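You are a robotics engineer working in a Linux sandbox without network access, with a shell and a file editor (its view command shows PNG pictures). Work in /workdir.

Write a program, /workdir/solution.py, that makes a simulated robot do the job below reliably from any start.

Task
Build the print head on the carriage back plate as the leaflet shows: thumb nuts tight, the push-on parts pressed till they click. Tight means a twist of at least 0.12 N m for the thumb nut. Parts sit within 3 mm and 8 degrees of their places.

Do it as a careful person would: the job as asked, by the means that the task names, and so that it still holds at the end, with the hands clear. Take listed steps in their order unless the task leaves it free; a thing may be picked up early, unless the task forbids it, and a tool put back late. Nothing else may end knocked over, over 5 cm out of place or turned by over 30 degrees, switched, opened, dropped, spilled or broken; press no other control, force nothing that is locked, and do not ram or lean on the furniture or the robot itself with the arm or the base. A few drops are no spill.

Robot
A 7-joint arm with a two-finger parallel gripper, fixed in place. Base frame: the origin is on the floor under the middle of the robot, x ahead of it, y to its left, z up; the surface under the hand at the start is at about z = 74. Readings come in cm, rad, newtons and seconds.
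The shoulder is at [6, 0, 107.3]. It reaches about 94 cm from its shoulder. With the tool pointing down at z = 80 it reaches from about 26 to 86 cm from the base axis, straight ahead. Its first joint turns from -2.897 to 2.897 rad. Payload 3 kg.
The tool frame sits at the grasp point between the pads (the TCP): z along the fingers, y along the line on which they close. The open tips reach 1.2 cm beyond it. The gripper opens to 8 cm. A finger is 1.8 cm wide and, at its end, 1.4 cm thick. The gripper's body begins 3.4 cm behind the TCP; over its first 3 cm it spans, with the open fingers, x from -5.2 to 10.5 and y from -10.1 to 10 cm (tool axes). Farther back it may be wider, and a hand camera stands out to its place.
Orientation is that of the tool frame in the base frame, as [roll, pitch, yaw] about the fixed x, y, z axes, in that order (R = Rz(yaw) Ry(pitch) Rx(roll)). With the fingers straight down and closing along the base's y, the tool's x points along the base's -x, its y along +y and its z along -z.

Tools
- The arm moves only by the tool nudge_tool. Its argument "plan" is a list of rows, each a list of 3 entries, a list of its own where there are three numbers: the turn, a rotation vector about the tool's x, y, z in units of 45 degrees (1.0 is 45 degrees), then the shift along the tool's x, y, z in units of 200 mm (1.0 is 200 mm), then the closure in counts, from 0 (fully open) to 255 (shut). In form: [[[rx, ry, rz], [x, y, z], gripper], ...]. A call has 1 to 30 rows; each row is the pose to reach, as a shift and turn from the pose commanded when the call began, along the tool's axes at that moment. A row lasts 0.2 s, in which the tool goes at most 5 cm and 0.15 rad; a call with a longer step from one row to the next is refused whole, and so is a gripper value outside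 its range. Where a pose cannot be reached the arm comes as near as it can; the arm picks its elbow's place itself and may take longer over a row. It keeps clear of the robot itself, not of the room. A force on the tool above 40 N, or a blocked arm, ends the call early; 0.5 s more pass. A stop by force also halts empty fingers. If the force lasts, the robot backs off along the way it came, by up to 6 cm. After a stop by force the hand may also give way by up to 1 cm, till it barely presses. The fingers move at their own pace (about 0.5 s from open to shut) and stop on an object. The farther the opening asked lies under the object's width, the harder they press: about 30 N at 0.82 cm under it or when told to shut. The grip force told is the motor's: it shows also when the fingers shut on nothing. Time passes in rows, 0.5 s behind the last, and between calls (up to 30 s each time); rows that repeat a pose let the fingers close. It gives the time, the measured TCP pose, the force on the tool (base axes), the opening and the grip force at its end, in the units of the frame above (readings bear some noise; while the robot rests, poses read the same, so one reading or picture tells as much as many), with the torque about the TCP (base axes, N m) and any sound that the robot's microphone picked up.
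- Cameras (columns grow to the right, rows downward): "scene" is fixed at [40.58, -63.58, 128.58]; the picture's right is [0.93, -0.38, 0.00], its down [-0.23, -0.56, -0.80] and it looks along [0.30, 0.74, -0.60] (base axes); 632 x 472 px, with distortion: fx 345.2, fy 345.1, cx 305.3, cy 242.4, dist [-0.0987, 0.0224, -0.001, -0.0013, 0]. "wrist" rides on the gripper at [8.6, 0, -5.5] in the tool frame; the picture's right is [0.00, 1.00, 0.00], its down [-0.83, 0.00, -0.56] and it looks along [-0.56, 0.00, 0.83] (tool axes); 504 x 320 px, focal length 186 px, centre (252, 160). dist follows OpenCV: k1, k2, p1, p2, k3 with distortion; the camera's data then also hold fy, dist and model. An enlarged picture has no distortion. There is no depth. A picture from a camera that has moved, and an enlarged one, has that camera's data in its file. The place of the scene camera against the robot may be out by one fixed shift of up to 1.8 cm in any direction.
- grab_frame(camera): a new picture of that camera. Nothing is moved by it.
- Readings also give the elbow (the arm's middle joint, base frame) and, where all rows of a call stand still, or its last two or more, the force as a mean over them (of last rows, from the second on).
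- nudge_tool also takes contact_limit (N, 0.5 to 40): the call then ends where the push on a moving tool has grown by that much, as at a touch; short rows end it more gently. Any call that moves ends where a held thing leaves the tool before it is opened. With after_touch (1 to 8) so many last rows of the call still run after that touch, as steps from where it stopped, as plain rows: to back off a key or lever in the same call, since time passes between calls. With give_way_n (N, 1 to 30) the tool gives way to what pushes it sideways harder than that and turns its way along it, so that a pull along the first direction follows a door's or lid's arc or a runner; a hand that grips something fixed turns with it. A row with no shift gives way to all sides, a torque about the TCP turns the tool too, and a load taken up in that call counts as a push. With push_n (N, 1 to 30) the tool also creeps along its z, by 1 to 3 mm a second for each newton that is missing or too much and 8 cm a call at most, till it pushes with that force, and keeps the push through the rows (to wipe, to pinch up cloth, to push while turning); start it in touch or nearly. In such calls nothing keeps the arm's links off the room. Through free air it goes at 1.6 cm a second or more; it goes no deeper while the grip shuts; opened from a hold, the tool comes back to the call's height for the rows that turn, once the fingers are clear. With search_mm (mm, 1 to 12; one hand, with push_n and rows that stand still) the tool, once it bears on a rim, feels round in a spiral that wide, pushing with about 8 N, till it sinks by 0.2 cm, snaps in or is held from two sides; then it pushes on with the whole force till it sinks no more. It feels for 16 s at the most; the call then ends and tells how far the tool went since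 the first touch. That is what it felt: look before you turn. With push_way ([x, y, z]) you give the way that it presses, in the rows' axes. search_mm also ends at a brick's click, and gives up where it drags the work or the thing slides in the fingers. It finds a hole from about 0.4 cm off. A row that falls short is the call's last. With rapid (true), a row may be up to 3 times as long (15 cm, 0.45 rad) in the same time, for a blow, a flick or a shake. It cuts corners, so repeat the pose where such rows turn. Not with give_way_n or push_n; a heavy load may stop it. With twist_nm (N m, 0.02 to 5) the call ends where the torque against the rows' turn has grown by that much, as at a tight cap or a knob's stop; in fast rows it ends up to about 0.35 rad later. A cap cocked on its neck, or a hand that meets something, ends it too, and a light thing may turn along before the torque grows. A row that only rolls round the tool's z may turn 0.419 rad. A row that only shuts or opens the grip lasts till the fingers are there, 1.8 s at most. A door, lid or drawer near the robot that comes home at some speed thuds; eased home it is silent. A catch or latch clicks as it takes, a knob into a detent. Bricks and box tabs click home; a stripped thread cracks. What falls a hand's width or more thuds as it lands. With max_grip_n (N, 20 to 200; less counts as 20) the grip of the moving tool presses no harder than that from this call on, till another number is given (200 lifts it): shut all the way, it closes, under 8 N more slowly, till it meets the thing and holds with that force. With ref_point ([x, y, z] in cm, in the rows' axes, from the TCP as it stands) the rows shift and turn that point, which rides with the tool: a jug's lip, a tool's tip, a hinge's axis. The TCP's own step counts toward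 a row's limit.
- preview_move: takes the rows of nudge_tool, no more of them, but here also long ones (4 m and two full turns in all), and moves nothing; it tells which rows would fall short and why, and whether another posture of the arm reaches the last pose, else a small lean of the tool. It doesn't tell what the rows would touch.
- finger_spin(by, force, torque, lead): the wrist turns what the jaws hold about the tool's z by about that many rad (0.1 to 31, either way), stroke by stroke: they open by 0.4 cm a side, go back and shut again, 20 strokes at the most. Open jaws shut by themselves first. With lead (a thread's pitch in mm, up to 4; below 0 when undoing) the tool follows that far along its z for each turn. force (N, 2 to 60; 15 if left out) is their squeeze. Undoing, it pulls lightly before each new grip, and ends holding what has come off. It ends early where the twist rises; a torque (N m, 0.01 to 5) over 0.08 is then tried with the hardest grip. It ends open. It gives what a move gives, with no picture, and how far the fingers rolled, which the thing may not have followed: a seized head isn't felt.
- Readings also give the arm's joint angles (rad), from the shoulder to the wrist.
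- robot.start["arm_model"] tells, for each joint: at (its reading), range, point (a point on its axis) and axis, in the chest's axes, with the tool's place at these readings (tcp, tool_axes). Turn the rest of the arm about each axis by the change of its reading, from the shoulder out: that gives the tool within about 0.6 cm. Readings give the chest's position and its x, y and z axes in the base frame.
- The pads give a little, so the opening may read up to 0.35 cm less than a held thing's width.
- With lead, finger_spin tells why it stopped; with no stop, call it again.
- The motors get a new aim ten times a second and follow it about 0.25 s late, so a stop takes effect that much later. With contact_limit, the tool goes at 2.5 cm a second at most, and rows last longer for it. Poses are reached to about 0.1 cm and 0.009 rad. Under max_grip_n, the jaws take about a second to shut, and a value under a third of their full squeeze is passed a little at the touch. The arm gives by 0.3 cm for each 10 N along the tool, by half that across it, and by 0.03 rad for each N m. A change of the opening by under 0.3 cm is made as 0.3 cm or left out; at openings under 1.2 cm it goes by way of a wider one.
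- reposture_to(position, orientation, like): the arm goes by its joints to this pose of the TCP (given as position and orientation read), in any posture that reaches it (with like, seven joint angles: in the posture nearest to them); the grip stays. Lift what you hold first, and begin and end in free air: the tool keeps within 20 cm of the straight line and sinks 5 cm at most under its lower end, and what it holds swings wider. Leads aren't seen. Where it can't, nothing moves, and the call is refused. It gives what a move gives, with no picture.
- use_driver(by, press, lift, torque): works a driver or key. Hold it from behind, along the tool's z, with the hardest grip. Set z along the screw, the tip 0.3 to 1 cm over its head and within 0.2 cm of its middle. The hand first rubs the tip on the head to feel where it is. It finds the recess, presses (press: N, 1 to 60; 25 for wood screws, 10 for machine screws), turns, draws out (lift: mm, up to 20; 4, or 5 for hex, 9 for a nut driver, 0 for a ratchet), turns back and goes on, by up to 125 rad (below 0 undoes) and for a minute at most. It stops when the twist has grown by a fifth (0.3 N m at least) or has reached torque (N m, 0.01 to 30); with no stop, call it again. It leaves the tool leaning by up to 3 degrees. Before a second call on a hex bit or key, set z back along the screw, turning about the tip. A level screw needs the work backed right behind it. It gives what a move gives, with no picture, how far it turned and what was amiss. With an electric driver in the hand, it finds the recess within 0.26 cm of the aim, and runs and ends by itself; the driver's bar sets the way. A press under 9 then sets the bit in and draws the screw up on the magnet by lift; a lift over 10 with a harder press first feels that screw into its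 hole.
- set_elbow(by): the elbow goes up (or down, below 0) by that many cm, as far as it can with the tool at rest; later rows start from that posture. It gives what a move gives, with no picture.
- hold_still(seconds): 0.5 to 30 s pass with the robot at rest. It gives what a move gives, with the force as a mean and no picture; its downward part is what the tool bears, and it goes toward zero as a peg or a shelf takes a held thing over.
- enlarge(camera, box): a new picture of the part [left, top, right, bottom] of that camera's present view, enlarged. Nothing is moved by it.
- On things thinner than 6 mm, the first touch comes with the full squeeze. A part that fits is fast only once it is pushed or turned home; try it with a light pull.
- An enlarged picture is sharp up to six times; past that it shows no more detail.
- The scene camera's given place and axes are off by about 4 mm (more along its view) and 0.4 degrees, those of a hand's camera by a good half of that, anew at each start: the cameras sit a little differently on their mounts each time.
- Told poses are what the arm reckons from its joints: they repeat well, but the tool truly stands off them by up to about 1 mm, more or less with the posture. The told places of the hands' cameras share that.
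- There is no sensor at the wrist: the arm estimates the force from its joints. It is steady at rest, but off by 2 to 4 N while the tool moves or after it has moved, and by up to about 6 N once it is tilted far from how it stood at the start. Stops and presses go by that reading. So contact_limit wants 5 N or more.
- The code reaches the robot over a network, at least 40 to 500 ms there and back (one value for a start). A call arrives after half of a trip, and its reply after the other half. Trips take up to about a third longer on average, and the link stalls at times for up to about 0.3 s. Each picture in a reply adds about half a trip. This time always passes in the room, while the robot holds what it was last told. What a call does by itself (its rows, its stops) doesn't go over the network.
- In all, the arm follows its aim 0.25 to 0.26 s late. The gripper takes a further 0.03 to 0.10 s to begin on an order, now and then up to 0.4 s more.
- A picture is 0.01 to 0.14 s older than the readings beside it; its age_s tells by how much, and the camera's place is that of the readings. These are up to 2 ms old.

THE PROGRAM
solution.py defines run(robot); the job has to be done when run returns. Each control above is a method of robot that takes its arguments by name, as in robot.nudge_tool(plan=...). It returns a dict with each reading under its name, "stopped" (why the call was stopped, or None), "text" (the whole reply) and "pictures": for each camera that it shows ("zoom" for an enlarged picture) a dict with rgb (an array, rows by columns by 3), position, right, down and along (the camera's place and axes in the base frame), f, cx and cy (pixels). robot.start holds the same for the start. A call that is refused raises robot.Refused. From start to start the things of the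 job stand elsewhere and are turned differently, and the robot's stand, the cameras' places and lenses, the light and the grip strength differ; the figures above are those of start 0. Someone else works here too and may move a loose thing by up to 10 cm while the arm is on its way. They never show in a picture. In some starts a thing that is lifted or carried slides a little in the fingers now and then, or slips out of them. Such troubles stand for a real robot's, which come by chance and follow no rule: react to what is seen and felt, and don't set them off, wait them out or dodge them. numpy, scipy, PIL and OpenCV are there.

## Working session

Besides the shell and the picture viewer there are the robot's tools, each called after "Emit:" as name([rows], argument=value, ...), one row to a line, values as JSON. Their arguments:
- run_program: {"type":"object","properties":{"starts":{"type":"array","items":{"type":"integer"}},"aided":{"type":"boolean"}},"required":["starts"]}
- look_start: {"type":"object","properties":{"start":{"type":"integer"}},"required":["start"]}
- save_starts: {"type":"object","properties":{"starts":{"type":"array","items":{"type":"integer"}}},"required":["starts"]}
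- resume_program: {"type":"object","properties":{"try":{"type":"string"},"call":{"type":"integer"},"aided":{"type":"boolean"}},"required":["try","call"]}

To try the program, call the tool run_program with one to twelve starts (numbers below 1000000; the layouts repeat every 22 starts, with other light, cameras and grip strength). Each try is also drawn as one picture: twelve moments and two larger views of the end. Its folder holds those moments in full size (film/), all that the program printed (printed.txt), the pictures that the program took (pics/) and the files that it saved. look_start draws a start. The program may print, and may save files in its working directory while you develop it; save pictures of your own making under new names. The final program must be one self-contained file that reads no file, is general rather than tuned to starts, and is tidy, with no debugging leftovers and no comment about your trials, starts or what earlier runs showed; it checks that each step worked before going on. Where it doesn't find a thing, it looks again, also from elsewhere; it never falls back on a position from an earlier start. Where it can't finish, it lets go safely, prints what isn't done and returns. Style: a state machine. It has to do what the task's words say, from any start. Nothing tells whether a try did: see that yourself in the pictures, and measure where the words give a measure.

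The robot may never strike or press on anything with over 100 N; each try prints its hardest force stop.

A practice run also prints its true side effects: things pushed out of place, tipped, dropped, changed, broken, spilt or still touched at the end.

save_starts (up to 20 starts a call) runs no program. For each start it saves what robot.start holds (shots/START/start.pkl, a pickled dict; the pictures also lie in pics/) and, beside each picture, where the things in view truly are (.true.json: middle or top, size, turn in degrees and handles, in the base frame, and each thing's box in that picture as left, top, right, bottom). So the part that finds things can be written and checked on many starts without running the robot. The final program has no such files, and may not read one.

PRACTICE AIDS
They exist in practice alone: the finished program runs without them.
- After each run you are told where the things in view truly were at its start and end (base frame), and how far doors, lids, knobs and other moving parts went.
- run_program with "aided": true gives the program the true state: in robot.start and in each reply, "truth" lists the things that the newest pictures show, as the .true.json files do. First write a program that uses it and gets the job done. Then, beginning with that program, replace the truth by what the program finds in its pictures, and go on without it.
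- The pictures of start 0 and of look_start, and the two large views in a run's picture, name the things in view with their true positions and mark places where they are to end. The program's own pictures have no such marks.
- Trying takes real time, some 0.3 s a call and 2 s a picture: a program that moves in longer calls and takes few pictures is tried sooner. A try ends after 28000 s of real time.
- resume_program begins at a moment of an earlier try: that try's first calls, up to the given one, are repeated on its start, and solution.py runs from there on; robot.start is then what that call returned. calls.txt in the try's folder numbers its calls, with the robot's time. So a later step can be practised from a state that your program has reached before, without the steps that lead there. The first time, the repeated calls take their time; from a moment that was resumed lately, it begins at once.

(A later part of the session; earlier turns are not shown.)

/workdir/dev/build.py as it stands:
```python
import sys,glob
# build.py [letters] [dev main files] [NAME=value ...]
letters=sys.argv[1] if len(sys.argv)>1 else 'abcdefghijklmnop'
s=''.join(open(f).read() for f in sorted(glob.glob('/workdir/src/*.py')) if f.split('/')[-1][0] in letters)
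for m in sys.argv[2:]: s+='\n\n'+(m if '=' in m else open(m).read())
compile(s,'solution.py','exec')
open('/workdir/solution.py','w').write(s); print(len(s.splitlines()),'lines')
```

```bash
cd /workdir && python3 dev/build.py abcdefgh dev/m_note.py SKIP_NUTS=True DROPS=0.17 ON_JIG=0.55
```

```text
2579 lines
```

Emit:
run_program(starts=[226,227,229,230,231,233,235,236])

```text
start 226: the program ran to its end; ended at 965 s after 612 calls; force stops 0; side effects: none; picture: runs/052_start226/film.png
truly, at the start (base frame, cm): wheel spacer middle [44.2, 66.7, 74.5], turned -124.0 degrees; carriage wheel middle [26.6, 53.0, 74.5], turned 20.0 degrees; wheel spacer middle [28.1, 63.2, 74.5], turned -32.0 degrees; carriage wheel middle [24.5, 69.9, 74.5], turned -103.0 degrees; wheel spacer middle [53.5, 64.0, 74.5], turned 97.0 degrees; carriage wheel middle [42.1, 78.1, 74.5], turned 55.0 degrees; wheel spacer middle [30.8, 44.4, 74.5], turned -126.0 degrees; carriage wheel middle [29.3, 48.9, 74.5], turned -143.0 degrees; carriage front plate middle [52.7, 42.1, 75.4], turned -45.0 degrees; hot end middle [65.2, 59.8, 75.1], turned -125.0 degrees; hot end fan middle [41.1, 34.2, 74.5], turned -42.0 degrees; thumb nut middle [36.0, 70.2, 74.6], turned -2.0 degrees; thumb nut middle [45.2, 74.2, 74.6], turned 154.0 degrees; thumb nut middle [36.0, 48.8, 74.6], turned -130.0 degrees; thumb nut middle [52.7, 68.7, 74.6], turned 30.0 degrees; hot end clamp middle [56.5, 50.6, 74.5], turned -41.0 degrees
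truly, at the end (base frame, cm): carriage front plate middle [41.8, 58.1, 78.4], turned -45.0 degrees; hot end middle [42.2, 58.6, 79.2], turned -45.0 degrees; hot end fan middle [42.1, 58.4, 81.5], turned 45.0 degrees; thumb nut middle [47.4, 57.3, 79.2], turned -72.0 degrees; thumb nut middle [43.9, 52.3, 79.3], turned 67.0 degrees; thumb nut middle [40.9, 63.8, 79.2], turned 74.0 degrees; thumb nut middle [36.0, 60.3, 79.2], turned 30.0 degrees; hot end clamp middle [44.1, 60.4, 79.4], turned 135.0 degrees; fan shroud middle [42.1, 58.4, 80.4], turned 135.0 degrees; fan guard middle [42.1, 58.4, 82.4], turned 135.0 degrees; yellow air duct middle [37.9, 57.3, 79.2], turned -45.0 degrees; green air duct middle [41.0, 54.2, 79.2], turned -46.0 degrees; carriage back plate middle [42.1, 58.4, 76.7], turned -45.0 degrees; print head leaflet middle [60.6, 84.5, 87.3], turned -45.0 degrees
The print head is built.
done 20 real 945 cpu 64

start 227: the program ran to its end; ended at 782 s after 509 calls; force stops 1, the hardest at 40 N; side effects: none; picture: runs/052_start227/film.png
truly, at the start (base frame, cm): wheel spacer middle [32.1, 66.5, 74.5], turned -127.0 degrees; carriage wheel middle [34.1, 37.3, 74.5], turned 62.0 degrees; wheel spacer middle [51.8, 53.2, 74.5], turned 115.0 degrees; carriage wheel middle [27.1, 51.9, 74.5], turned -177.0 degrees; wheel spacer middle [24.2, 59.0, 74.5], turned -17.0 degrees; carriage wheel middle [28.2, 61.6, 74.5], turned -105.0 degrees; wheel spacer middle [32.3, 49.2, 74.5], turned 72.0 degrees; carriage wheel middle [37.0, 43.4, 74.5], turned -160.0 degrees; carriage front plate middle [51.0, 32.7, 75.4], turned -97.0 degrees; hot end middle [28.8, 35.4, 75.1], turned -137.0 degrees; hot end fan middle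 [30.2, 75.4, 74.5], turned 55.0 degrees; thumb nut middle [47.2, 45.5, 74.6], turned -78.0 degrees; thumb nut middle [33.7, 71.0, 74.6], turned -104.0 degrees; thumb nut middle [30.8, 40.7, 74.6], turned -83.0 degrees; thumb nut middle [44.0, 64.0, 74.6], turned -94.0 degrees; hot end clamp middle [70.5, 49.5, 74.5], turned -80.0 degrees
truly, at the end (base frame, cm): carriage front plate middle [38.3, 54.4, 78.4], turned -45.0 degrees; hot end middle [38.8, 54.8, 79.2], turned -44.0 degrees; hot end fan middle [38.7, 54.8, 81.5], turned 135.0 degrees; thumb nut middle [32.5, 56.6, 79.2], turned 84.0 degrees; thumb nut middle [44.0, 53.7, 79.2], turned 46.0 degrees; thumb nut middle [37.5, 60.2, 79.2], turned 107.0 degrees; thumb nut middle [40.4, 48.7, 79.3], turned -16.0 degrees; hot end clamp middle [40.6, 56.8, 79.4], turned -45.0 degrees; fan shroud middle [38.7, 54.8, 80.4], turned -45.0 degrees; fan guard middle [38.7, 54.8, 82.4], turned 135.0 degrees; yellow air duct middle [34.4, 53.6, 79.2], turned -45.0 degrees; green air duct middle [37.5, 50.6, 79.2], turned -45.0 degrees; carriage back plate middle [38.6, 54.8, 76.7], turned -45.0 degrees; print head leaflet middle [57.9, 79.1, 87.3], turned -44.0 degrees; fan cover middle [66.5, 27.6, 76.9], turned -135.0 degrees
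The print head is built.
done 20 real 830 cpu 89

start 229: the program ran to its end; ended at 840 s after 519 calls; force stops 1, the hardest at 40 N; side effects: none; picture: runs/052_start229/film.png
truly, at the start (base frame, cm): carriage wheel middle [14.9, 64.3, 74.5], turned -125.0 degrees; carriage wheel middle [4.3, 48.6, 74.5], turned 23.0 degrees; wheel spacer middle [45.8, 68.9, 74.5], turned 128.0 degrees; carriage wheel middle [37.5, 49.0, 74.5], turned 139.0 degrees; carriage wheel middle [36.4, 72.9, 74.5], turned 60.0 degrees; carriage front plate middle [42.4, 40.9, 75.4], turned 42.0 degrees; hot end middle [20.4, 50.1, 75.1], turned 30.0 degrees; hot end fan middle [24.8, 83.5, 74.5], turned -87.0 degrees; thumb nut middle [14.8, 74.0, 74.6], turned 30.0 degrees; thumb nut middle [11.1, 77.5, 74.6], turned -108.0 degrees; thumb nut middle [40.9, 75.2, 74.6], turned -96.0 degrees; thumb nut middle [40.9, 68.3, 74.6], turned -25.0 degrees; hot end clamp middle [46.5, 61.3, 74.5], turned -101.0 degrees; fan shroud middle [61.0, 52.2, 76.3], turned 163.0 degrees; fan guard middle [31.5, 79.1, 74.4], turned -70.0 degrees; yellow air duct middle [42.7, 55.9, 75.1], turned 160.0 degrees
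truly, at the end (base frame, cm): carriage wheel middle [29.8, 59.3, 76.5], turned 90.0 degrees; carriage front plate middle [27.6, 65.1, 78.4], turned -45.0 degrees; hot end middle [28.1, 65.5, 79.2], turned -45.0 degrees; hot end fan middle [24.8, 83.5, 74.5], turned -87.0 degrees; thumb nut middle [26.8, 70.8, 79.2], turned -157.0 degrees; thumb nut middle [33.3, 64.3, 79.2], turned 42.0 degrees; thumb nut middle [29.7, 59.3, 79.3], turned -32.0 degrees; thumb nut middle [21.9, 67.3, 79.2], turned 159.0 degrees; hot end clamp middle [31.0, 61.6, 79.4], turned -59.0 degrees; fan shroud middle [61.0, 52.2, 76.3], turned 163.0 degrees; fan guard middle [31.5, 79.1, 74.4], turned -70.0 degrees; yellow air duct middle [42.7, 55.9, 75.1], turned 160.0 degrees; green air duct middle [54.5, 59.3, 75.1], turned -160.0 degrees; carriage back plate middle [27.9, 65.4, 76.7], turned -45.0 degrees; print head leaflet middle [49.0, 86.5, 87.3], turned -46.0 degrees; fan cover middle [55.9, 38.2, 76.9], turned -135.0 degrees
Stopping: the clamp could not be fitted
Not fitted: clamp, yellow duct, green duct, shroud, fan, guard
done 14 real 764 cpu 127

start 230: the program ran to its end; ended at 723 s after 517 calls; force stops 0; side effects: none; picture: runs/052_start230/film.png
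truly, at the start (base frame, cm): wheel spacer middle [3.4, 78.8, 74.5], turned 150.0 degrees; carriage wheel middle [6.7, 44.0, 74.5], turned 21.0 degrees; wheel spacer middle [-7.0, 60.8, 74.5], turned 29.0 degrees; carriage wheel middle [-10.5, 41.9, 74.5], turned 52.0 degrees; carriage wheel middle [7.6, 51.4, 74.5], turned -8.0 degrees; carriage wheel middle [-5.0, 76.0, 74.5], turned -171.0 degrees; carriage front plate middle [29.1, 57.3, 75.4], turned -1.0 degrees; hot end middle [30.1, 78.8, 75.1], turned -79.0 degrees; hot end fan middle [16.7, 52.3, 74.5], turned 71.0 degrees; thumb nut middle [-8.5, 53.3, 74.6], turned 5.0 degrees; thumb nut middle [18.1, 78.5, 74.6], turned 174.0 degrees; thumb nut middle [-8.0, 65.5, 74.6], turned -166.0 degrees; thumb nut middle [2.8, 39.2, 74.6], turned 67.0 degrees; hot end clamp middle [13.4, 71.9, 74.5], turned 173.0 degrees; fan shroud middle [34.3, 66.3, 76.3], turned -97.0 degrees; fan guard middle [-2.5, 70.2, 74.4], turned 122.0 degrees
truly, at the end (base frame, cm): carriage front plate middle [8.4, 60.6, 78.4], turned 0.0 degrees; hot end middle [8.5, 61.3, 79.2], turned 91.0 degrees; hot end fan middle [8.4, 61.2, 81.5], turned 90.0 degrees; thumb nut middle [13.0, 64.1, 79.3], turned 174.0 degrees; thumb nut middle [14.0, 58.1, 79.3], turned 13.0 degrees; thumb nut middle [2.8, 58.1, 79.2], turned 144.0 degrees; thumb nut middle [3.8, 64.1, 79.3], turned -109.0 degrees; fan shroud middle [8.4, 61.1, 80.4], turned 180.0 degrees; fan guard middle [8.4, 61.1, 82.4], turned 0.0 degrees; yellow air duct middle [6.3, 57.3, 79.2], turned 0.0 degrees; green air duct middle [10.6, 57.3, 79.2], turned 0.0 degrees; print head leaflet middle [8.5, 91.9, 87.3], turned 0.0 degrees; fan cover middle [47.5, 61.5, 76.9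], turned -90.0 degrees
The print head is built.
done 20 real 781 cpu 42

start 231: the program ran to its end; ended at 838 s after 570 calls; force stops 1, the hardest at 40 N; side effects: none; picture: runs/052_start231/film.png
truly, at the start (base frame, cm): wheel spacer middle [56.5, 60.8, 74.5], turned 125.0 degrees; carriage wheel middle [62.1, 45.7, 74.5], turned 43.0 degrees; wheel spacer middle [39.4, 57.1, 74.5], turned 77.0 degrees; carriage wheel middle [34.6, 31.5, 74.5], turned -15.0 degrees; wheel spacer middle [46.2, 33.4, 74.5], turned -67.0 degrees; carriage wheel middle [24.1, 49.4, 74.5], turned 172.0 degrees; wheel spacer middle [53.2, 52.4, 74.5], turned -141.0 degrees; carriage wheel middle [51.1, 57.3, 74.5], turned -5.0 degrees; carriage front plate middle [59.8, 27.9, 75.4], turned -45.0 degrees; hot end middle [44.3, 25.2, 75.1], turned -145.0 degrees; hot end fan middle [43.0, 74.1, 74.5], turned -99.0 degrees; thumb nut middle [66.0, 42.4, 74.6], turned -109.0 degrees; thumb nut middle [40.7, 63.3, 74.6], turned 147.0 degrees; thumb nut middle [35.1, 42.3, 74.6], turned -90.0 degrees; thumb nut middle [29.1, 43.7, 74.6], turned -109.0 degrees; hot end clamp middle [58.2, 51.7, 74.5], turned -120.0 degrees
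truly, at the end (base frame, cm): carriage wheel middle [43.1, 46.1, 76.5], turned -14.0 degrees; carriage front plate middle [48.7, 43.9, 78.4], turned -45.0 degrees; hot end middle [49.2, 44.4, 79.2], turned -45.0 degrees; hot end fan middle [49.1, 44.4, 81.5], turned -45.0 degrees; thumb nut middle [43.1, 46.1, 79.2], turned 99.0 degrees; thumb nut middle [54.5, 43.1, 79.3], turned -43.0 degrees; thumb nut middle [51.0, 38.2, 79.3], turned 161.0 degrees; thumb nut middle [48.0, 49.6, 79.3], turned 61.0 degrees; hot end clamp middle [51.1, 46.3, 79.4], turned 135.0 degrees; fan shroud middle [49.1, 44.3, 80.4], turned -45.0 degrees; fan guard middle [49.1, 44.3, 82.4], turned -135.0 degrees; yellow air duct middle [44.9, 43.1, 79.2], turned -45.0 degrees; green air duct middle [47.9, 40.1, 79.2], turned -45.0 degrees; carriage back plate middle [49.1, 44.3, 76.7], turned -45.0 degrees; print head leaflet middle [71.0, 66.0, 87.3], turned -45.0 degrees; fan cover middle [77.1, 17.0, 76.9], turned -135.0 degrees
The print head is built.
done 20 real 868 cpu 60

start 233: the program ran to its end; ended at 920 s after 562 calls; force stops 0; side effects: none; picture: runs/052_start233/film.png
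truly, at the start (base frame, cm): wheel spacer middle [72.3, 20.9, 74.5], turned -174.0 degrees; carriage wheel middle [62.6, 36.5, 74.5], turned 14.0 degrees; wheel spacer middle [47.3, 22.8, 74.5], turned 167.0 degrees; carriage wheel middle [56.9, 31.6, 74.5], turned -28.0 degrees; wheel spacer middle [77.4, 5.3, 74.5], turned -145.0 degrees; carriage wheel middle [71.7, 12.0, 74.5], turned -140.0 degrees; wheel spacer middle [46.9, 2.5, 74.5], turned -180.0 degrees; carriage wheel middle [51.5, 31.2, 74.5], turned 51.0 degrees; carriage front plate middle [38.6, 6.1, 75.4], turned -88.0 degrees; hot end middle [50.2, -14.4, 75.1], turned -70.0 degrees; hot end fan middle [60.9, 1.8, 74.5], turned -106.0 degrees; thumb nut middle [51.0, 19.4, 74.6], turned 18.0 degrees; thumb nut middle [53.1, 4.1, 74.6], turned -75.0 degrees; thumb nut middle [73.6, 17.2, 74.6], turned -3.0 degrees; thumb nut middle [77.4, 9.9, 74.6], turned -13.0 degrees; hot end clamp middle [42.6, 24.8, 74.5], turned -76.0 degrees
truly, at the end (base frame, cm): carriage wheel middle [58.1, 22.2, 76.5], turned 14.0 degrees; carriage front plate middle [60.6, 16.6, 78.4], turned -90.0 degrees; hot end middle [61.3, 16.6, 79.2], turned -90.0 degrees; hot end fan middle [61.2, 16.5, 81.5], turned -90.0 degrees; thumb nut middle [64.1, 12.0, 79.2], turned -102.0 degrees; thumb nut middle [58.1, 11.0, 79.3], turned 118.0 degrees; thumb nut middle [58.1, 22.2, 79.2], turned -84.0 degrees; thumb nut middle [64.1, 21.2, 79.2], turned -155.0 degrees; hot end clamp middle [63.9, 16.6, 79.4], turned -90.0 degrees; fan shroud middle [61.1, 16.6, 80.4], turned 90.0 degrees; fan guard middle [61.1, 16.6, 82.4], turned 0.0 degrees; yellow air duct middle [57.3, 18.7, 79.2], turned -90.0 degrees; green air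 duct middle [57.3, 14.4, 79.2], turned -90.0 degrees; carriage back plate middle [61.1, 16.6, 76.7], turned -90.0 degrees; print head leaflet middle [91.9, 16.5, 87.3], turned -90.0 degrees; fan cover middle [61.5, -22.5, 76.9], turned -180.0 degrees
The print head is built.
done 20 real 969 cpu 93

start 235: the program ran to its end; ended at 822 s after 580 calls; force stops 0; side effects: none; picture: runs/052_start235/film.png
truly, at the start (base frame, cm): wheel spacer middle [56.0, 43.5, 74.5], turned 173.0 degrees; carriage wheel middle [50.4, 34.1, 74.5], turned 65.0 degrees; carriage wheel middle [58.0, 47.5, 74.5], turned -68.0 degrees; carriage wheel middle [47.6, 23.2, 74.5], turned 176.0 degrees; wheel spacer middle [42.9, 15.2, 74.5], turned -161.0 degrees; carriage wheel middle [75.2, 47.7, 74.5], turned 123.0 degrees; carriage front plate middle [57.2, 8.3, 75.4], turned -92.0 degrees; hot end middle [69.2, 12.8, 75.1], turned -86.0 degrees; hot end fan middle [75.5, 26.8, 74.5], turned -174.0 degrees; thumb nut middle [72.4, 21.2, 74.6], turned -67.0 degrees; thumb nut middle [61.8, 41.6, 74.6], turned -78.0 degrees; thumb nut middle [73.3, 41.9, 74.6], turned 106.0 degrees; thumb nut middle [76.2, 35.0, 74.6], turned 129.0 degrees; hot end clamp middle [76.3, 3.8, 74.5], turned -130.0 degrees; fan shroud middle [68.2, -1.7, 76.3], turned -135.0 degrees; fan guard middle [39.7, 35.2, 74.4], turned -134.0 degrees
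truly, at the end (base frame, cm): carriage front plate middle [60.6, 26.6, 78.4], turned -90.0 degrees; hot end middle [61.2, 26.6, 79.2], turned -90.0 degrees; hot end fan middle [61.2, 26.6, 81.5], turned 90.0 degrees; thumb nut middle [64.0, 31.2, 79.2], turned 45.0 degrees; thumb nut middle [58.1, 21.0, 79.2], turned 66.0 degrees; thumb nut middle [64.1, 22.0, 79.2], turned -137.0 degrees; thumb nut middle [58.0, 32.2, 79.2], turned -178.0 degrees; hot end clamp middle [63.9, 26.6, 79.4], turned -91.0 degrees; fan shroud middle [61.1, 26.6, 80.4], turned -90.0 degrees; fan guard middle [61.1, 26.6, 82.4], turned -180.0 degrees; yellow air duct middle [57.3, 28.8, 79.2], turned -90.0 degrees; green air duct middle [57.3, 24.4, 79.2], turned -90.0 degrees; carriage back plate middle [61.0, 26.6, 76.7], turned -90.0 degrees; print head leaflet middle [92.1, 25.9, 87.3], turned -89.0 degrees; fan cover middle [61.5, -12.5, 76.9], turned -180.0 degrees
The print head is built.
done 20 real 877 cpu 48

start 236: the program ran to its end; ended at 959 s after 595 calls; force stops 0; side effects: none; picture: runs/052_start236/film.png
truly, at the start (base frame, cm): wheel spacer middle [45.0, 15.1, 74.5], turned 95.0 degrees; carriage wheel middle [44.3, 30.3, 74.5], turned 153.0 degrees; carriage wheel middle [49.8, 27.9, 74.5], turned -1.0 degrees; carriage wheel middle [44.2, 20.2, 74.5], turned 143.0 degrees; wheel spacer middle [60.0, 4.7, 74.5], turned 94.0 degrees; carriage wheel middle [69.8, 23.8, 74.5], turned 173.0 degrees; carriage front plate middle [44.8, 2.0, 75.4], turned 92.0 degrees; hot end middle [60.9, -8.0, 75.1], turned -44.0 degrees; hot end fan middle [71.1, 3.7, 74.5], turned -57.0 degrees; thumb nut middle [62.0, 31.2, 74.6], turned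 58.0 degrees; thumb nut middle [72.5, 11.4, 74.6], turned 78.0 degrees; thumb nut middle [77.4, 32.6, 74.6], turned -19.0 degrees; thumb nut middle [47.4, 37.4, 74.6], turned 85.0 degrees; hot end clamp middle [69.0, -15.2, 74.5], turned 173.0 degrees; fan shroud middle [70.3, -3.7, 76.3], turned -62.0 degrees; fan guard middle [69.4, 29.2, 74.4], turned 5.0 degrees
truly, at the end (base frame, cm): carriage wheel middle [58.1, 22.2, 76.5], turned 20.0 degrees; carriage front plate middle [60.6, 16.5, 78.4], turned -90.0 degrees; hot end middle [61.2, 16.5, 79.2], turned -90.0 degrees; hot end fan middle [61.1, 16.5, 81.5], turned -90.0 degrees; thumb nut middle [58.1, 10.9, 79.3], turned -170.0 degrees; thumb nut middle [64.1, 11.9, 79.3], turned -161.0 degrees; thumb nut middle [58.1, 22.1, 79.2], turned 133.0 degrees; thumb nut middle [64.1, 21.1, 79.2], turned -134.0 degrees; hot end clamp middle [63.9, 16.5, 79.4], turned 89.0 degrees; fan shroud middle [61.1, 16.5, 80.4], turned -90.0 degrees; fan guard middle [61.1, 16.5, 82.4], turned 0.0 degrees; yellow air duct middle [57.3, 18.7, 79.2], turned -91.0 degrees; green air duct middle [57.3, 14.3, 79.2], turned -90.0 degrees; carriage back plate middle [61.1, 16.5, 76.7], turned -90.0 degrees; print head leaflet middle [92.2, 19.9, 87.3], turned -90.0 degrees; fan cover middle [61.5, -22.5, 76.9], turned -180.0 degrees
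The print head is built.
done 20 real 1013 cpu 126
```

```bash
cd /workdir && ls && ls src && wc -l src/*.py && grep -E "LOST|back off|gone|examine|likely|no room|lies otherwise|survey|drag|nudge|approach" runs/052_start229/log.txt | tail -40; tail -20 runs/052_start229/printed.txt
```

```text
dev
pics
runs
shots
solution.py
src
start0
a_geom.py
b_shape.py
c_parts.py
d_fit.py
e_find.py
f_arm.py
g_plan.py
h_job.py
   100 src/a_geom.py
   123 src/b_shape.py
   383 src/c_parts.py
   184 src/d_fit.py
   318 src/e_find.py
   236 src/f_arm.py
   446 src/g_plan.py
   660 src/h_job.py
  2450 total
172 approach spacer [15.59 53.08 74.60] right [-.01 1.00 -.00] 3.22 -0.87 0 1.40
196 approach spacer [16.57 52.86 74.50] seat [-.00 -.00 1.00] 2.09 0.00 0 1.40
216 approach wheel [4.28 48.62 74.50] seat [-.00 .00 1.00] 2.36 0.00 0 1.40
234 approach wheel [37.45 49.02 74.50] seat [.00 .00 1.00] 1.83 0.00 0 1.40
252 approach wheel [14.92 64.28 74.50] seat [.00 .00 1.00] 2.62 0.00 0 1.40
270 approach wheel [36.44 72.85 74.50] shift [-.00 -.00 1.00] 0.79 0.14 0 1.40
286 approach wheel [17.63 55.01 74.50] seat [-.00 -.00 1.00] 2.09 0.00 0 1.40
305 approach front plate [42.35 40.84 75.37] seat [-.00 .00 1.00] 2.30 0.00 0 1.40
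325 approach thumb nut [14.87 73.95 74.65] seat [.00 .00 1.00] 1.83 0.00 0 1.40
351 approach thumb nut [11.12 77.47 74.65] seat [.00 .00 1.00] 2.36 0.00 0 1.40
375 approach thumb nut [40.86 68.29 74.65] seat [.00 .00 1.00] 1.05 0.00 0 1.40
386 LOST thumb nut [21.90 67.22 81.36] rel [-5.56 -2.46 7.35] from [40.96 68.48 75.75] {'stops so far': '1, the hardest at 40 N'} injected drop
400 likely thumb nut [25.40 67.70 79.40 21.90 67.20 78.70]
411 examine thumb nut [25.37 67.73 79.40] 0.92 0.73 [25.31 67.73 78.77] [-.01 .01 1.00] 78.11 #90 #91 #92
411 approach thumb nut [25.31 67.73 78.77] shift [-.01 .01 1.00] 1.83 0.14 0 0.20
436 approach thumb nut [15.55 56.98 74.65] seat [-.00 .00 1.00] 1.83 0.00 0 1.40
460 approach thumb nut [40.84 75.11 74.65] shift [.00 .00 1.00] 4.19 -0.28 0 1.00
472 approach thumb nut [37.24 80.05 74.65] shift [-.00 .00 1.00] 3.93 -0.63 0 1.40
496 approach thumb nut [17.62 55.03 74.65] seat [-.00 -.00 1.00] 1.57 0.00 0 1.40
523 approach hot end [25.53 46.83 75.08] seat [.00 .00 1.00] 1.17 0.00 0 1.40
540 approach clamp [46.51 61.29 74.47] shift [-.00 1.00 -.00] 1.38 0.00 0 1.40
558 approach clamp [36.59 45.61 74.47] right [.00 1.00 -.00] -0.59 -0.87 0 1.40
581 approach clamp [36.58 47.06 75.29] seat [.00 -.00 1.00] 3.11 0.00 0 1.40
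599 LOST clamp [30.58 66.31 81.51] rel [1.22 3.03 7.50] from [36.33 47.23 76.80] {'stops so far': '1, the hardest at 40 N'} injected drop
608 likely clamp [31.70 59.90 79.40 30.60 66.30 79.30]
618 examine clamp [31.68 59.90 79.40] 0.89 0.93 [30.98 61.56 79.36] [-.00 .71 .70] 78.12 #122 #123 #124
638 likely clamp [31.50 60.00 79.70 31.00 61.60 79.30]
648 examine clamp [31.48 59.96 79.70] 0.90 0.94 [30.98 61.55 79.37] [.00 .71 .70] 78.13 #128 #129 #130
667 likely clamp [30.00 62.70 79.70 31.00 61.60 79.30]
678 examine clamp [29.98 62.65 79.70] 0.89 0.88 [30.97 61.56 79.38] [-.00 .71 .70] 78.14 #134 #135 #136
697 likely clamp [31.50 60.00 79.70 31.00 61.60 79.30]
708 examine clamp [31.47 59.96 79.70] 0.90 0.93 [30.99 61.55 79.36] [.00 .71 .70] 78.12 #140 #141 #142
727 likely clamp [31.50 59.90 80.00 31.00 61.50 79.30]
738 examine clamp [31.49 59.95 80.00] 0.90 0.94 [30.99 61.57 79.37] [.00 .71 .70] 78.13 #146 #147 #148
757 likely clamp [31.50 60.00 79.70 31.00 61.60 79.30]
768 examine clamp [31.49 59.97 79.70] 0.90 0.93 [30.98 61.56 79.36] [.00 .71 .70] 78.12 #152 #153 #154
788 likely clamp [31.50 60.00 79.70 31.00 61.60 79.30]
799 examine clamp [31.48 59.96 79.70] 0.90 0.93 [30.98 61.56 79.36] [.00 .71 .70] 78.11 #158 #159 #160
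818 likely clamp [31.50 60.00 80.00 31.00 61.60 79.30]
829 examine clamp [31.48 59.96 80.00] 0.90 0.92 [30.98 61.57 79.36] [.00 .71 .70] 78.12 #164 #165 #166
Stopping: the clamp could not be fitted
Not fitted: clamp, yellow duct, green duct, shroud, fan, guard
done 14 real 764 cpu 127
```

```bash
cd /workdir && ls runs/052_start229 | head -30; ls runs/052_start229/pics | sed -n '120,135p'; cat src/g_plan.py
```

```text
calls.txt
film
film.png
log.txt
map.png
n000.jpg
n000.pkl
n001.jpg
n001.pkl
n002.jpg
n002.pkl
n003.jpg
n003.pkl
n004.jpg
n004.pkl
n005.jpg
n005.pkl
n006.jpg
n006.pkl
n007.jpg
n007.pkl
n008.jpg
n008.pkl
n009.jpg
n009.pkl
n010.jpg
n010.pkl
n011.jpg
n011.pkl
n012.jpg
262_zoom.png
265_zoom.json
265_zoom.png
272_zoom.json
272_zoom.png
277_zoom.json
277_zoom.png
280_zoom.json
280_zoom.png
287_zoom.json
287_zoom.png
296_zoom.json
296_zoom.png
300_zoom.json
300_zoom.png
306_zoom.json


# ----------------------------------------------------------------------------------------------
# What stands on the bench, and where the hand has room
# ----------------------------------------------------------------------------------------------

CELL = 0.2
CELLS = 640
TALLEST_PART = 4.6
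WALL = 5.2
LEAFLET_SLOPE = 1.45
MARGINS = (0.0, 0.2, 0.4, 0.6, 1.0, 1.4)


class Bench:
    """The things on the bench, and a map of heights in which all that is neither wood nor a part is furniture."""

    def __init__(self, frame):
        self.holder, self.back = Thing(HOLDER, frame), Thing(BACK, frame)
        self.mounted = [self.back]
        self.loose = []
        self.failed = []  # poses of the tool at which a part could not be taken or set down
        self.corner = frame[:2, 3] - CELL * CELLS / 2
        flat = self.corner + CELL * np.dstack(np.mgrid[:CELLS, :CELLS][::-1])
        self.grid = np.dstack([flat, np.full((CELLS, CELLS), TABLE)])
        self.slant = np.full((CELLS, CELLS), np.inf)
        self.free = np.zeros((CELLS, CELLS), bool)
        self.furniture = np.zeros((CELLS, CELLS), np.float32)

    @property
    def things(self):
        return [self.holder, *self.mounted, *self.loose]

    @property
    def sure_things(self):
        return [thing for thing in self.things if thing.sure]

    def count(self, kind):
        return sum(thing.kind is kind for thing in self.sure_things)

    def failures_near(self, tool, distance, angle):
        spreads = np.repeat((distance, angle), 3)
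        return sum(norm(twist_between(failed, tool) / spreads) < 1 for failed in self.failed)

    def seat_of(self, step):
        return self.back.frame @ shift(*step.seat)

    def follow(self, thing, frame):
        """Shifts and turns the print head in its holder so that one of its parts lies under the frame."""
        change = level_change(thing.frame, frame)
        for part in self.mounted:
            part.frame = change @ part.frame

    def add(self, thing):
        """Lists a loose part in place of any that were thought to be where it is, unless they were seen better."""
        rivals = [other for other in self.loose if other.overlaps(thing)]
        if thing.merit == math.inf or all(other.merit < thing.merit for other in rivals):
            self.loose = [other for other in self.loose if other not in rivals] + [thing]

    def has_room_for(self, thing):
        """Whether a part can be where it seems to be: not in the bench, the holder, another part or the air."""
        x, y, _ = apply(inverse(self.holder.frame), thing.middle)
        in_holder = abs(x) < 8.8 and abs(y - 0.5) < 5.2 and not thing.perched
        in_other = any(
            other.overlaps(thing)
            for other in self.sure_things
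            if other.kind is thing.kind or (other in self.loose and other.kind is not PLATE)
        )
        propped = any(thing.distance_to(other) < thing.kind.radius + other.kind.radius for other in self.things)
        in_air = thing.perched and not propped and thing.kind.radius < 3
        return thing.corners[:, 2].min() > TABLE - 0.4 and not (in_holder or in_other or in_air)

    def heights_near(self, point):
        row, column = self.cells(point)
        return self.heights()[max(row - 10, 0) : row + 11, max(column - 10, 0) : column + 11]

    def may_hold(self, point):
        """Whether a part could lie with its middle at the point, which is neither in the air nor deep in furniture."""
        near = self.heights_near(point)
        return near.min() < WALL + 5 * self.free[self.cells(point)] and point[2] - TABLE < near.max() + 3

    def beneath(self, point):
        """About where something comes to lie that falls from the point."""
        return np.append(point[:2], TABLE + np.median(self.heights_near(point)))

    def cells(self, points):
        indices = np.clip((points[..., :2] - self.corner) / CELL + 0.5, 0, CELLS - 1).astype(int)
        return indices[..., 1], indices[..., 0]

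    def record(self, picture):
        """Takes note of where the bench is free; of all pictures, the one from most nearly above counts."""
        explained = bare_wood(picture)
        for thing in self.things:
            explained |= grown(silhouette(picture, thing), 8)
        pixels = picture.project(self.grid)
        slant = np.linalg.norm(self.grid[..., :2] - picture.camera[:2, 3], axis=2)
        better = picture.inside(pixels) & (slant < self.slant + 0.5)
        self.slant[better] = slant[better]
        self.free[better] = sample(explained.astype(np.float32), pixels)[better] > 0.9
        for thing in self.things:
            self.free |= self._draw(np.zeros((CELLS, CELLS), np.float32), thing) > 0
        self._raise_furniture()

    def _raise_furniture(self):
        """Furniture is taken to rise from its foot like a hill, and large pieces to start with a wall."""
        seen = np.isfinite(self.slant)
        labels, _ = ndimage.label(ndimage.binary_opening(self.free & seen, disc(2)))
        floor = np.isin(labels, np.nonzero(np.bincount(labels.ravel())[1:] * CELL**2 > 300)[0] + 1)
        blocked = ndimage.binary_opening(~floor & seen, disc(1)).astype(np.uint8)
        large = np.zeros_like(blocked)
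        for contour in cv2.findContours(blocked, cv2.RETR_EXTERNAL, cv2.CHAIN_APPROX_SIMPLE)[0]:
            hull = cv2.convexHull(contour)
            if cv2.contourArea(contour) * CELL**2 > 25:
                cv2.fillPoly(large, [hull if cv2.contourArea(hull) * CELL**2 < 400 else contour], 1)
        large = large[tuple(ndimage.distance_transform_edt(~seen, return_distances=False, return_indices=True))] | large
        large = cv2.morphologyEx(large, cv2.MORPH_CLOSE, disc(1.6 / CELL))
        depth, leaflets = ndimage.distance_transform_edt(blocked | large) * CELL, self._leaflet_depth(large)
        others = np.maximum((depth > 0) * (0.8 + 1.5 * depth), large * WALL)
        self.furniture = np.where(leaflets > 0, LEAFLET_SLOPE * leaflets, others).clip(max=28).astype(np.float32)

    def _leaflet_depth(self, large):
        """The leaflets stand well behind the holder and lean back: how far each of their cells is from their foot."""
        square = cv2.getRotationMatrix2D((CELLS / 2, CELLS / 2), math.degrees(yaw_of(self.holder.frame)), 1)
        behind = cv2.warpAffine(large, square, large.shape, flags=cv2.INTER_NEAREST) > 0
        behind[: CELLS // 2 + round(19 / CELL)] = False
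        depth = (np.cumsum(behind, axis=0) * CELL).astype(np.float32)
        return cv2.warpAffine(depth, square, large.shape, flags=cv2.WARP_INVERSE_MAP) * large

    def _draw(self, heights, thing):
        for corners, _, _ in thing.kind.shape.solids:
            corners = apply(thing.frame, corners)
            hull = cv2.convexHull(np.round((corners[:, :2] - self.corner) / CELL * 16).astype(np.int32))
            left, top, width, height = cv2.boundingRect(np.clip(hull // 16, 0, CELLS - 1))
            window = heights[top : top + height + 1, left : left + width + 1]
            solid = np.zeros(window.shape, np.float32)
            cv2.fillConvexPoly(solid, hull - 16 * np.int32([left, top]), corners[:, 2].max() - TABLE, shift=4)
            np.maximum(window, solid, out=window)
        return heights

    def heights(self, without=(), added=()):
        heights = self.furniture.copy()
        for thing in (*self.things, *added):
            if thing not in without:
                self._draw(heights, thing)
        return heights


class Room:
    """The room that the bench leaves, if some things are taken away and others are added."""

    def __init__(self, bench, without=(), added=()):
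        self.bench = bench
        heights = bench.heights(without, added)
        self.layers = [TABLE + cv2.dilate(heights, disc(margin / CELL)) for margin in MARGINS]

    def around(self, points, below=0.0):
        """The widest margin that the points keep sideways; below zero, how deep they would strike something."""
        cells = self.bench.cells(points)
        depths = [(layer[cells] + below - points[:, 2]).max() for layer in self.layers]
        return max((margin for margin, depth in zip(MARGINS, depths) if depth <= 0), default=-depths[0])

    def for_hand(self, tool, opening):
        points, below = hand_points(round(opening, 1))
        return self.around(apply(tool, points), below)

    def sight(self, tool, point):
        """Whether the camera has a free view of the point."""
        return self.around(np.linspace(point, apply(tool, (8.6, 0, -5.5)), 30)[3:]) >= 0.2

    def travel_height(self, start, end, opening, load=None):
        """The height of the tool at which it and the points that it carries pass over everything on the way."""
        points, below = hand_points(round(opening, 1))
        if load is not None:
            points, below = np.vstack([points, load]), np.concatenate([below, np.zeros(len(load))])
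        least = TALLEST_PART if norm(end[:2, 3] - start[:2, 3]) > 3 else 0
        needs = []
        for tool in [start, *path(start, end, 1.2, 0.1)]:
            placed = apply(tool, points)
            ground = np.maximum(self.layers[4][self.bench.cells(placed)], TABLE + least)
            needs.append(tool[2, 3] + (ground + below - placed[:, 2]).max())
        return max(needs) + 0.8


# ----------------------------------------------------------------------------------------------
# Choosing how to take a part and where to bring it
# ----------------------------------------------------------------------------------------------

SPARE_OPENING = 0.9
HOVER = 4.0
DRAG = 7.0
DRAG_OPENING = 1.0
LEANS = np.radians((0, 8, -8, 16, -16, 22, -22, 28, -28, -36))
FAR_LEANS = np.radians((22, 28, -22, -28, -36, -42))
SKEWS = np.radians((-50, -40, -30, -20, -10, 10, 20, 30, 40, 50))
LIFTS = (0.4, 0.7, 1.0)
RIGHTING_LEAN = math.radians(-50)
HEADINGS = np.arange(24) * FULL_TURN / 24


@dataclass
class Grasp:
    grip: Grip
    heading: float
    lean: float
    skew: float  # the angle by which the closing fingers turn the part
    tool: np.ndarray
    up: np.ndarray  # the direction from which the hand comes
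    room: float = 0.0
    merit: float = 0.0

    @property
    def opening(self):
        return self.grip.width / math.cos(self.skew) + 2.8 * abs(math.tan(self.skew)) + SPARE_OPENING


def hand_over(point, heading, lean):
    """The pose of the tool above the point at which the fingertips are on its level."""
    return tool_pose(point + Z * (1.2 * math.cos(lean) + 0.9 * abs(math.sin(lean))), heading, lean)


def tips_on(thing, grip, lean):
    """Where the fingertips take a part that lies level."""
    tips = apply(thing.frame, grip.point)
    if thing.upright:
        return tips
    low, high = thing.corners[:, 2].min(), thing.corners[:, 2].max()
    middle = thing.kind.middle.copy()
    if lean == RIGHTING_LEAN:
        middle[2] = max(middle[2], thing.kind.top - 0.5)
    return np.append((tips if grip.axis[2] else apply(thing.frame, middle))[:2], max(low + 0.15, high - 1.7))


def headings_for(thing, grip):
    """The headings of the hand at which the fingers close along the grip's axis, on a part that lies level."""
    if not thing.kind.period and abs(thing.frame[2, 2]) > 0.5:
        return HEADINGS
    axis = thing.frame[:3, :3] @ grip.axis if thing.kind.period else np.cross(thing.frame[:3, 2], Z)
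    return [math.atan2(axis[1], axis[0]) + side * math.pi / 2 for side in SIDES] if abs(axis[2]) < 0.5 else []


def rated(grasp, middle, room, lift):
    """Gives the grasp its room and its merit."""
    tool, up = grasp.tool, grasp.up
    failures = room.bench.failures_near(tool, 1, 0.33)
    ways = (0, 1.5, HOVER) if up[2] < 0.99 else (0,)
    margins = (room.for_hand(shift(*way * up) @ tool, grasp.opening) for way in ways)
    grasp.room = min(margins) if failures < 2 else -math.inf
    effort = 0.6 * math.acos(min(-tool[2, 2], 1)) + abs(grasp.skew) + 0.5 * lift + 0.06 * abs(wrist_roll(tool))
    grasp.merit = min(grasp.room, 1.0) + 0.3 * room.sight(tool, middle) - effort - 0.5 * failures
    return grasp


def grasps(thing, room, leans, skews=(0,), lifts=(0,), longest=LONGEST_STRETCH):
    """All ways within reach to take the thing, the best first; lifts make the fingers take it higher up."""
    tilt, up = thing.tilt, thing.up
    level = Thing(thing.kind, inverse(tilt) @ thing.frame)
    top = apply(level.frame, thing.kind.painted)[:, 2].max()
    found = []
    for grip in (grip for grip in thing.kind.grips if grip.fallen or level.upright):
        for heading, lean, skew, lift in product(headings_for(level, grip), leans, skews, lifts):
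            tips = tips_on(level, grip, lean) + Z * lift
            grasp = Grasp(grip, heading + skew, lean, skew, tilt @ hand_over(tips, heading + skew, lean), up)
            if abs(skew) > grip.skew or grasp.opening > FULL_OPENING or (lift and tips[2] > top - 0.35):
                continue
            if in_reach(grasp.tool, longest) and in_reach(shift(*HOVER * up) @ grasp.tool, longest):
                found.append(rated(grasp, thing.middle, room, lift))
    return sorted(found, key=lambda grasp: -grasp.merit)


def best_seating(kind, seat, hold, width, room):
    """(merit, turn of the part on its seat) for a part that has the pose hold in the tool's frame."""
    options = []
    for angle in np.arange(0, FULL_TURN - 0.01, kind.period or FULL_TURN / 24):
        tool = seat @ turn(Z, angle) @ inverse(hold)
        if in_reach(tool):
            margin = room.for_hand(tool, width + 0.5)
            view = room.sight(tool, seat[:3, 3] + Z)
            options.append((min(margin, 0.6) + 0.3 * view - 0.1 * abs(wrist_roll(tool)), angle))
    return max(options, default=None)


@dataclass
class Plan:
    thing: Thing
    grasp: Grasp
    to_seat: bool  # if not, the part is set down where it can be taken better
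    turn_up: bool = False
    drag: np.ndarray = None  # if given, the part is not gripped but dragged so far

    def __post_init__(self):
        self.hold = inverse(nudged(self.grasp.tool, np.append(np.zeros(5), -self.grasp.skew))) @ self.thing.frame


def mounting_plan(thing, seat, room):
    """A plan that takes an upright part straight to its seat."""
    for grasp in grasps(thing, room, LEANS[:1]) if thing.upright else ():
        plan = Plan(thing, grasp, to_seat=True)
        suits = grasp.grip.mounts and grasp.room >= 0.2
        if suits and best_seating(thing.kind, seat, plan.hold, grasp.grip.width, room):
            return plan
    return None


def righting_plan(thing, room):
    """A plan that takes a fallen part with a steep lean, so that the hand can turn it up, or at least half way."""
    spout = thing.kind.spout
    for grasp in grasps(thing, room, [RIGHTING_LEAN]):
        comes_up = direction(grasp.heading) @ thing.frame[:3, :3]
        half_way = thing.frame[2, 2] < -0.7 if spout is None else comes_up @ spout > 0.7
        if grasp.room >= 0.2 and (comes_up[2] > 0.7 or half_way):
            return Plan(thing, grasp, to_seat=False, turn_up=True)
    return None


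def shifting_plan(thing, room, least_room=0.2):
    """A plan that takes the part in whichever way there is."""
    for skews, lifts in (((0,), (0,)), ((0,), LIFTS), (SKEWS, (0,)), (SKEWS[4:6], LIFTS)):
        for grasp in grasps(thing, room, LEANS, skews, lifts):
            if grasp.room >= least_room:
                return Plan(thing, grasp, to_seat=False)
    return None


def straining_plan(thing, room):
    """A plan that takes a far part with the arm all but straight."""
    found = grasps(thing, room, FAR_LEANS, (0, *SKEWS), (0, *LIFTS), FULL_STRETCH)
    return next((Plan(thing, grasp, to_seat=False) for grasp in found if grasp.room >= 0.2), None)


def useful_plan(thing, seat, room):
    return mounting_plan(thing, seat, room) if thing.upright else righting_plan(thing, room)


def clearing_plan(thing, bench):
    """A plan that takes away a loose neighbour which keeps the hand from the part."""
    others = sorted((other for other in bench.loose if other is not thing), key=thing.distance_to)
    near = [other for other in others[:6] if thing.distance_to(other) < 17]
    if shifting_plan(thing, Room(bench, [thing, *near])):
        for group in (group for count in (1, 2, 3) for group in combinations(near, count)):
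            if shifting_plan(thing, Room(bench, [thing, *group])):
                plan = best_of(shifting_plan(other, Room(bench, [other])) for other in group)
                if plan:
                    return plan
    return None


def dragging_plan(thing, bench):
    """A plan that sets the fingertips behind the part and drags it to where it can be taken."""
    room, crowded = Room(bench, [thing]), Room(bench)
    outline = apply(thing.frame, thing.kind.shape.points) + 0.1 * Z
    plans = []
    for heading, side in product(HEADINGS, SIDES):
        way = side * direction(heading)
        if min(room.around(outline + distance * way) for distance in np.arange(1, DRAG + 1)) < 0.2:
            continue
        rear = thing.middle - way * ((thing.middle - thing.corners) @ way).max()
        for lean, gap in product(LEANS, (1.3, 1.8, 2.3)):
            tool = hand_over((*(rear - gap * way)[:2], TABLE + 0.4), heading, lean)
            poses = [shift(*distance * way) @ tool for distance in np.linspace(0, gap + DRAG, 5)]
            if all(map(in_reach, poses)) and crowded.for_hand(tool, DRAG_OPENING) >= 0.2:
                margin = min(room.for_hand(one, DRAG_OPENING) for one in poses)
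                if margin >= 0.2:
                    grasp = Grasp(Grip(X, DRAG_OPENING - SPARE_OPENING, ()), heading, lean, 0, tool, Z, margin)
                    grasp.merit = min(margin, 1.0) - 0.6 * abs(lean) - 0.3 * norm(thing.middle[:2] - tool[:2, 3])
                    plans.append(Plan(thing, grasp, to_seat=False, drag=(gap - 0.9 + DRAG) * way))
                    break
    for plan in sorted(plans, key=lambda plan: -plan.grasp.merit):
        if shifting_plan(Thing(thing.kind, shift(*DRAG * unit(plan.drag)) @ thing.frame), room, 0.6):
            return plan
    return None


def best_of(plans):
    return max(filter(None, plans), key=lambda plan: plan.grasp.merit + plan.to_seat + plan.thing.share, default=None)


def plan_for(things, seat, bench):
    """The most direct plan that brings one of the parts nearer to the seat; with no seat, out into the open."""
    rooms = [(thing, Room(bench, [thing])) for thing in things]
    return (
        (seat is not None and best_of(useful_plan(thing, seat, room) for thing, room in rooms))
        or best_of(shifting_plan(thing, room) for thing, room in rooms)
        or best_of(clearing_plan(thing, bench) for thing in things)
        or best_of(straining_plan(thing, room) for thing, room in rooms)
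        or best_of(dragging_plan(thing, bench) for thing in things if not thing.perched)
        or best_of(shifting_plan(thing, room, -0.3) for thing, room in rooms)
    )


def hemmed_in(bench, steps):
    """The loose parts that the hand would no longer get at when their turn comes."""
    found = []
    for thing in bench.loose:
        last = max(index for index, step in enumerate(steps) if step.kind is thing.kind)
        built = [Thing(step.kind, bench.seat_of(step)) for step in steps[:last]]
        if not shifting_plan(thing, Room(bench, bench.loose, built), 0.4):
            found.append(thing)
    return found


def free_spots(bench, near):
    """Spots in easy reach with much room round them, the best first."""
    room = ndimage.distance_transform_edt((bench.heights() == 0) & np.isfinite(bench.slant))[::10, ::10].ravel() * CELL
    spots = bench.grid[::10, ::10].reshape(-1, 3)
    radii = np.linalg.norm(spots[:, :2] - SHOULDER[:2], axis=1)
    distances = sum(np.linalg.norm(spots - place, axis=1) for place in (near, bench.holder.middle))
    merits = np.minimum(room, 9) - 0.3 * np.maximum(np.abs(radii - 52) - 8, 0) - 0.04 * distances
    return spots[np.argsort(-merits)[:12]]


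def gaps_below(tool, hold, plan):
    """How far the held part and the hand are above the bench."""
    points, below = hand_points(round(plan.grasp.opening, 1))
    part = apply(tool @ hold, plan.thing.kind.shape.corners)[:, 2].min()
    return np.array([part, (apply(tool, points)[:, 2] - below).min() - 0.1]) - TABLE


def setting_down(plan, hold, seat, bench):
    """The tool's pose at which the held part rests on a free spot, from where it can be taken further."""
    kind, room = plan.thing.kind, Room(bench)

    def mishap(lean):
        part, hand = gaps_below(tool_pose(TABLE * Z, 0, lean), hold, plan)
        return plan.grasp.lean + math.pi / 2 - lean + 0.35 * max(part - hand, 0)

    lean = min(plan.grasp.lean + np.radians(np.arange(50, 91)), key=mishap) if plan.turn_up else plan.grasp.lean
    fallback = None
    for spot in free_spots(bench, plan.thing.middle):
        for heading in polar(spot)[1] + np.radians(sorted(range(-105, 196, 15), key=abs)):
            tool = tool_pose(spot, heading, lean)
            tool[2, 3] -= gaps_below(tool, hold, plan).min()
            clear = room.around(apply(shift(z=0.3) @ tool @ hold, kind.shape.points)) >= 1.0
            reached = in_reach(tool) and not bench.failures_near(tool, 10, 0.5)
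            if clear and reached and room.for_hand(tool, plan.grasp.opening) >= 0.6:
                rest = settled(kind, tool @ hold)
                outward = direction(polar(spot)[1])
                if all(useful_plan(Thing(kind, shift(*way * outward) @ rest), seat, room) for way in (0, -2, 2)):
                    return tool
                fallback = tool if fallback is None else fallback
    return fallback


def settled(kind, frame):
    """The pose in which the part comes to rest on the bench if it is let go."""
    level = inverse(Thing(kind, frame).tilt) @ frame
    return shift(z=TABLE - apply(level, kind.shape.corners)[:, 2].min()) @ level
```

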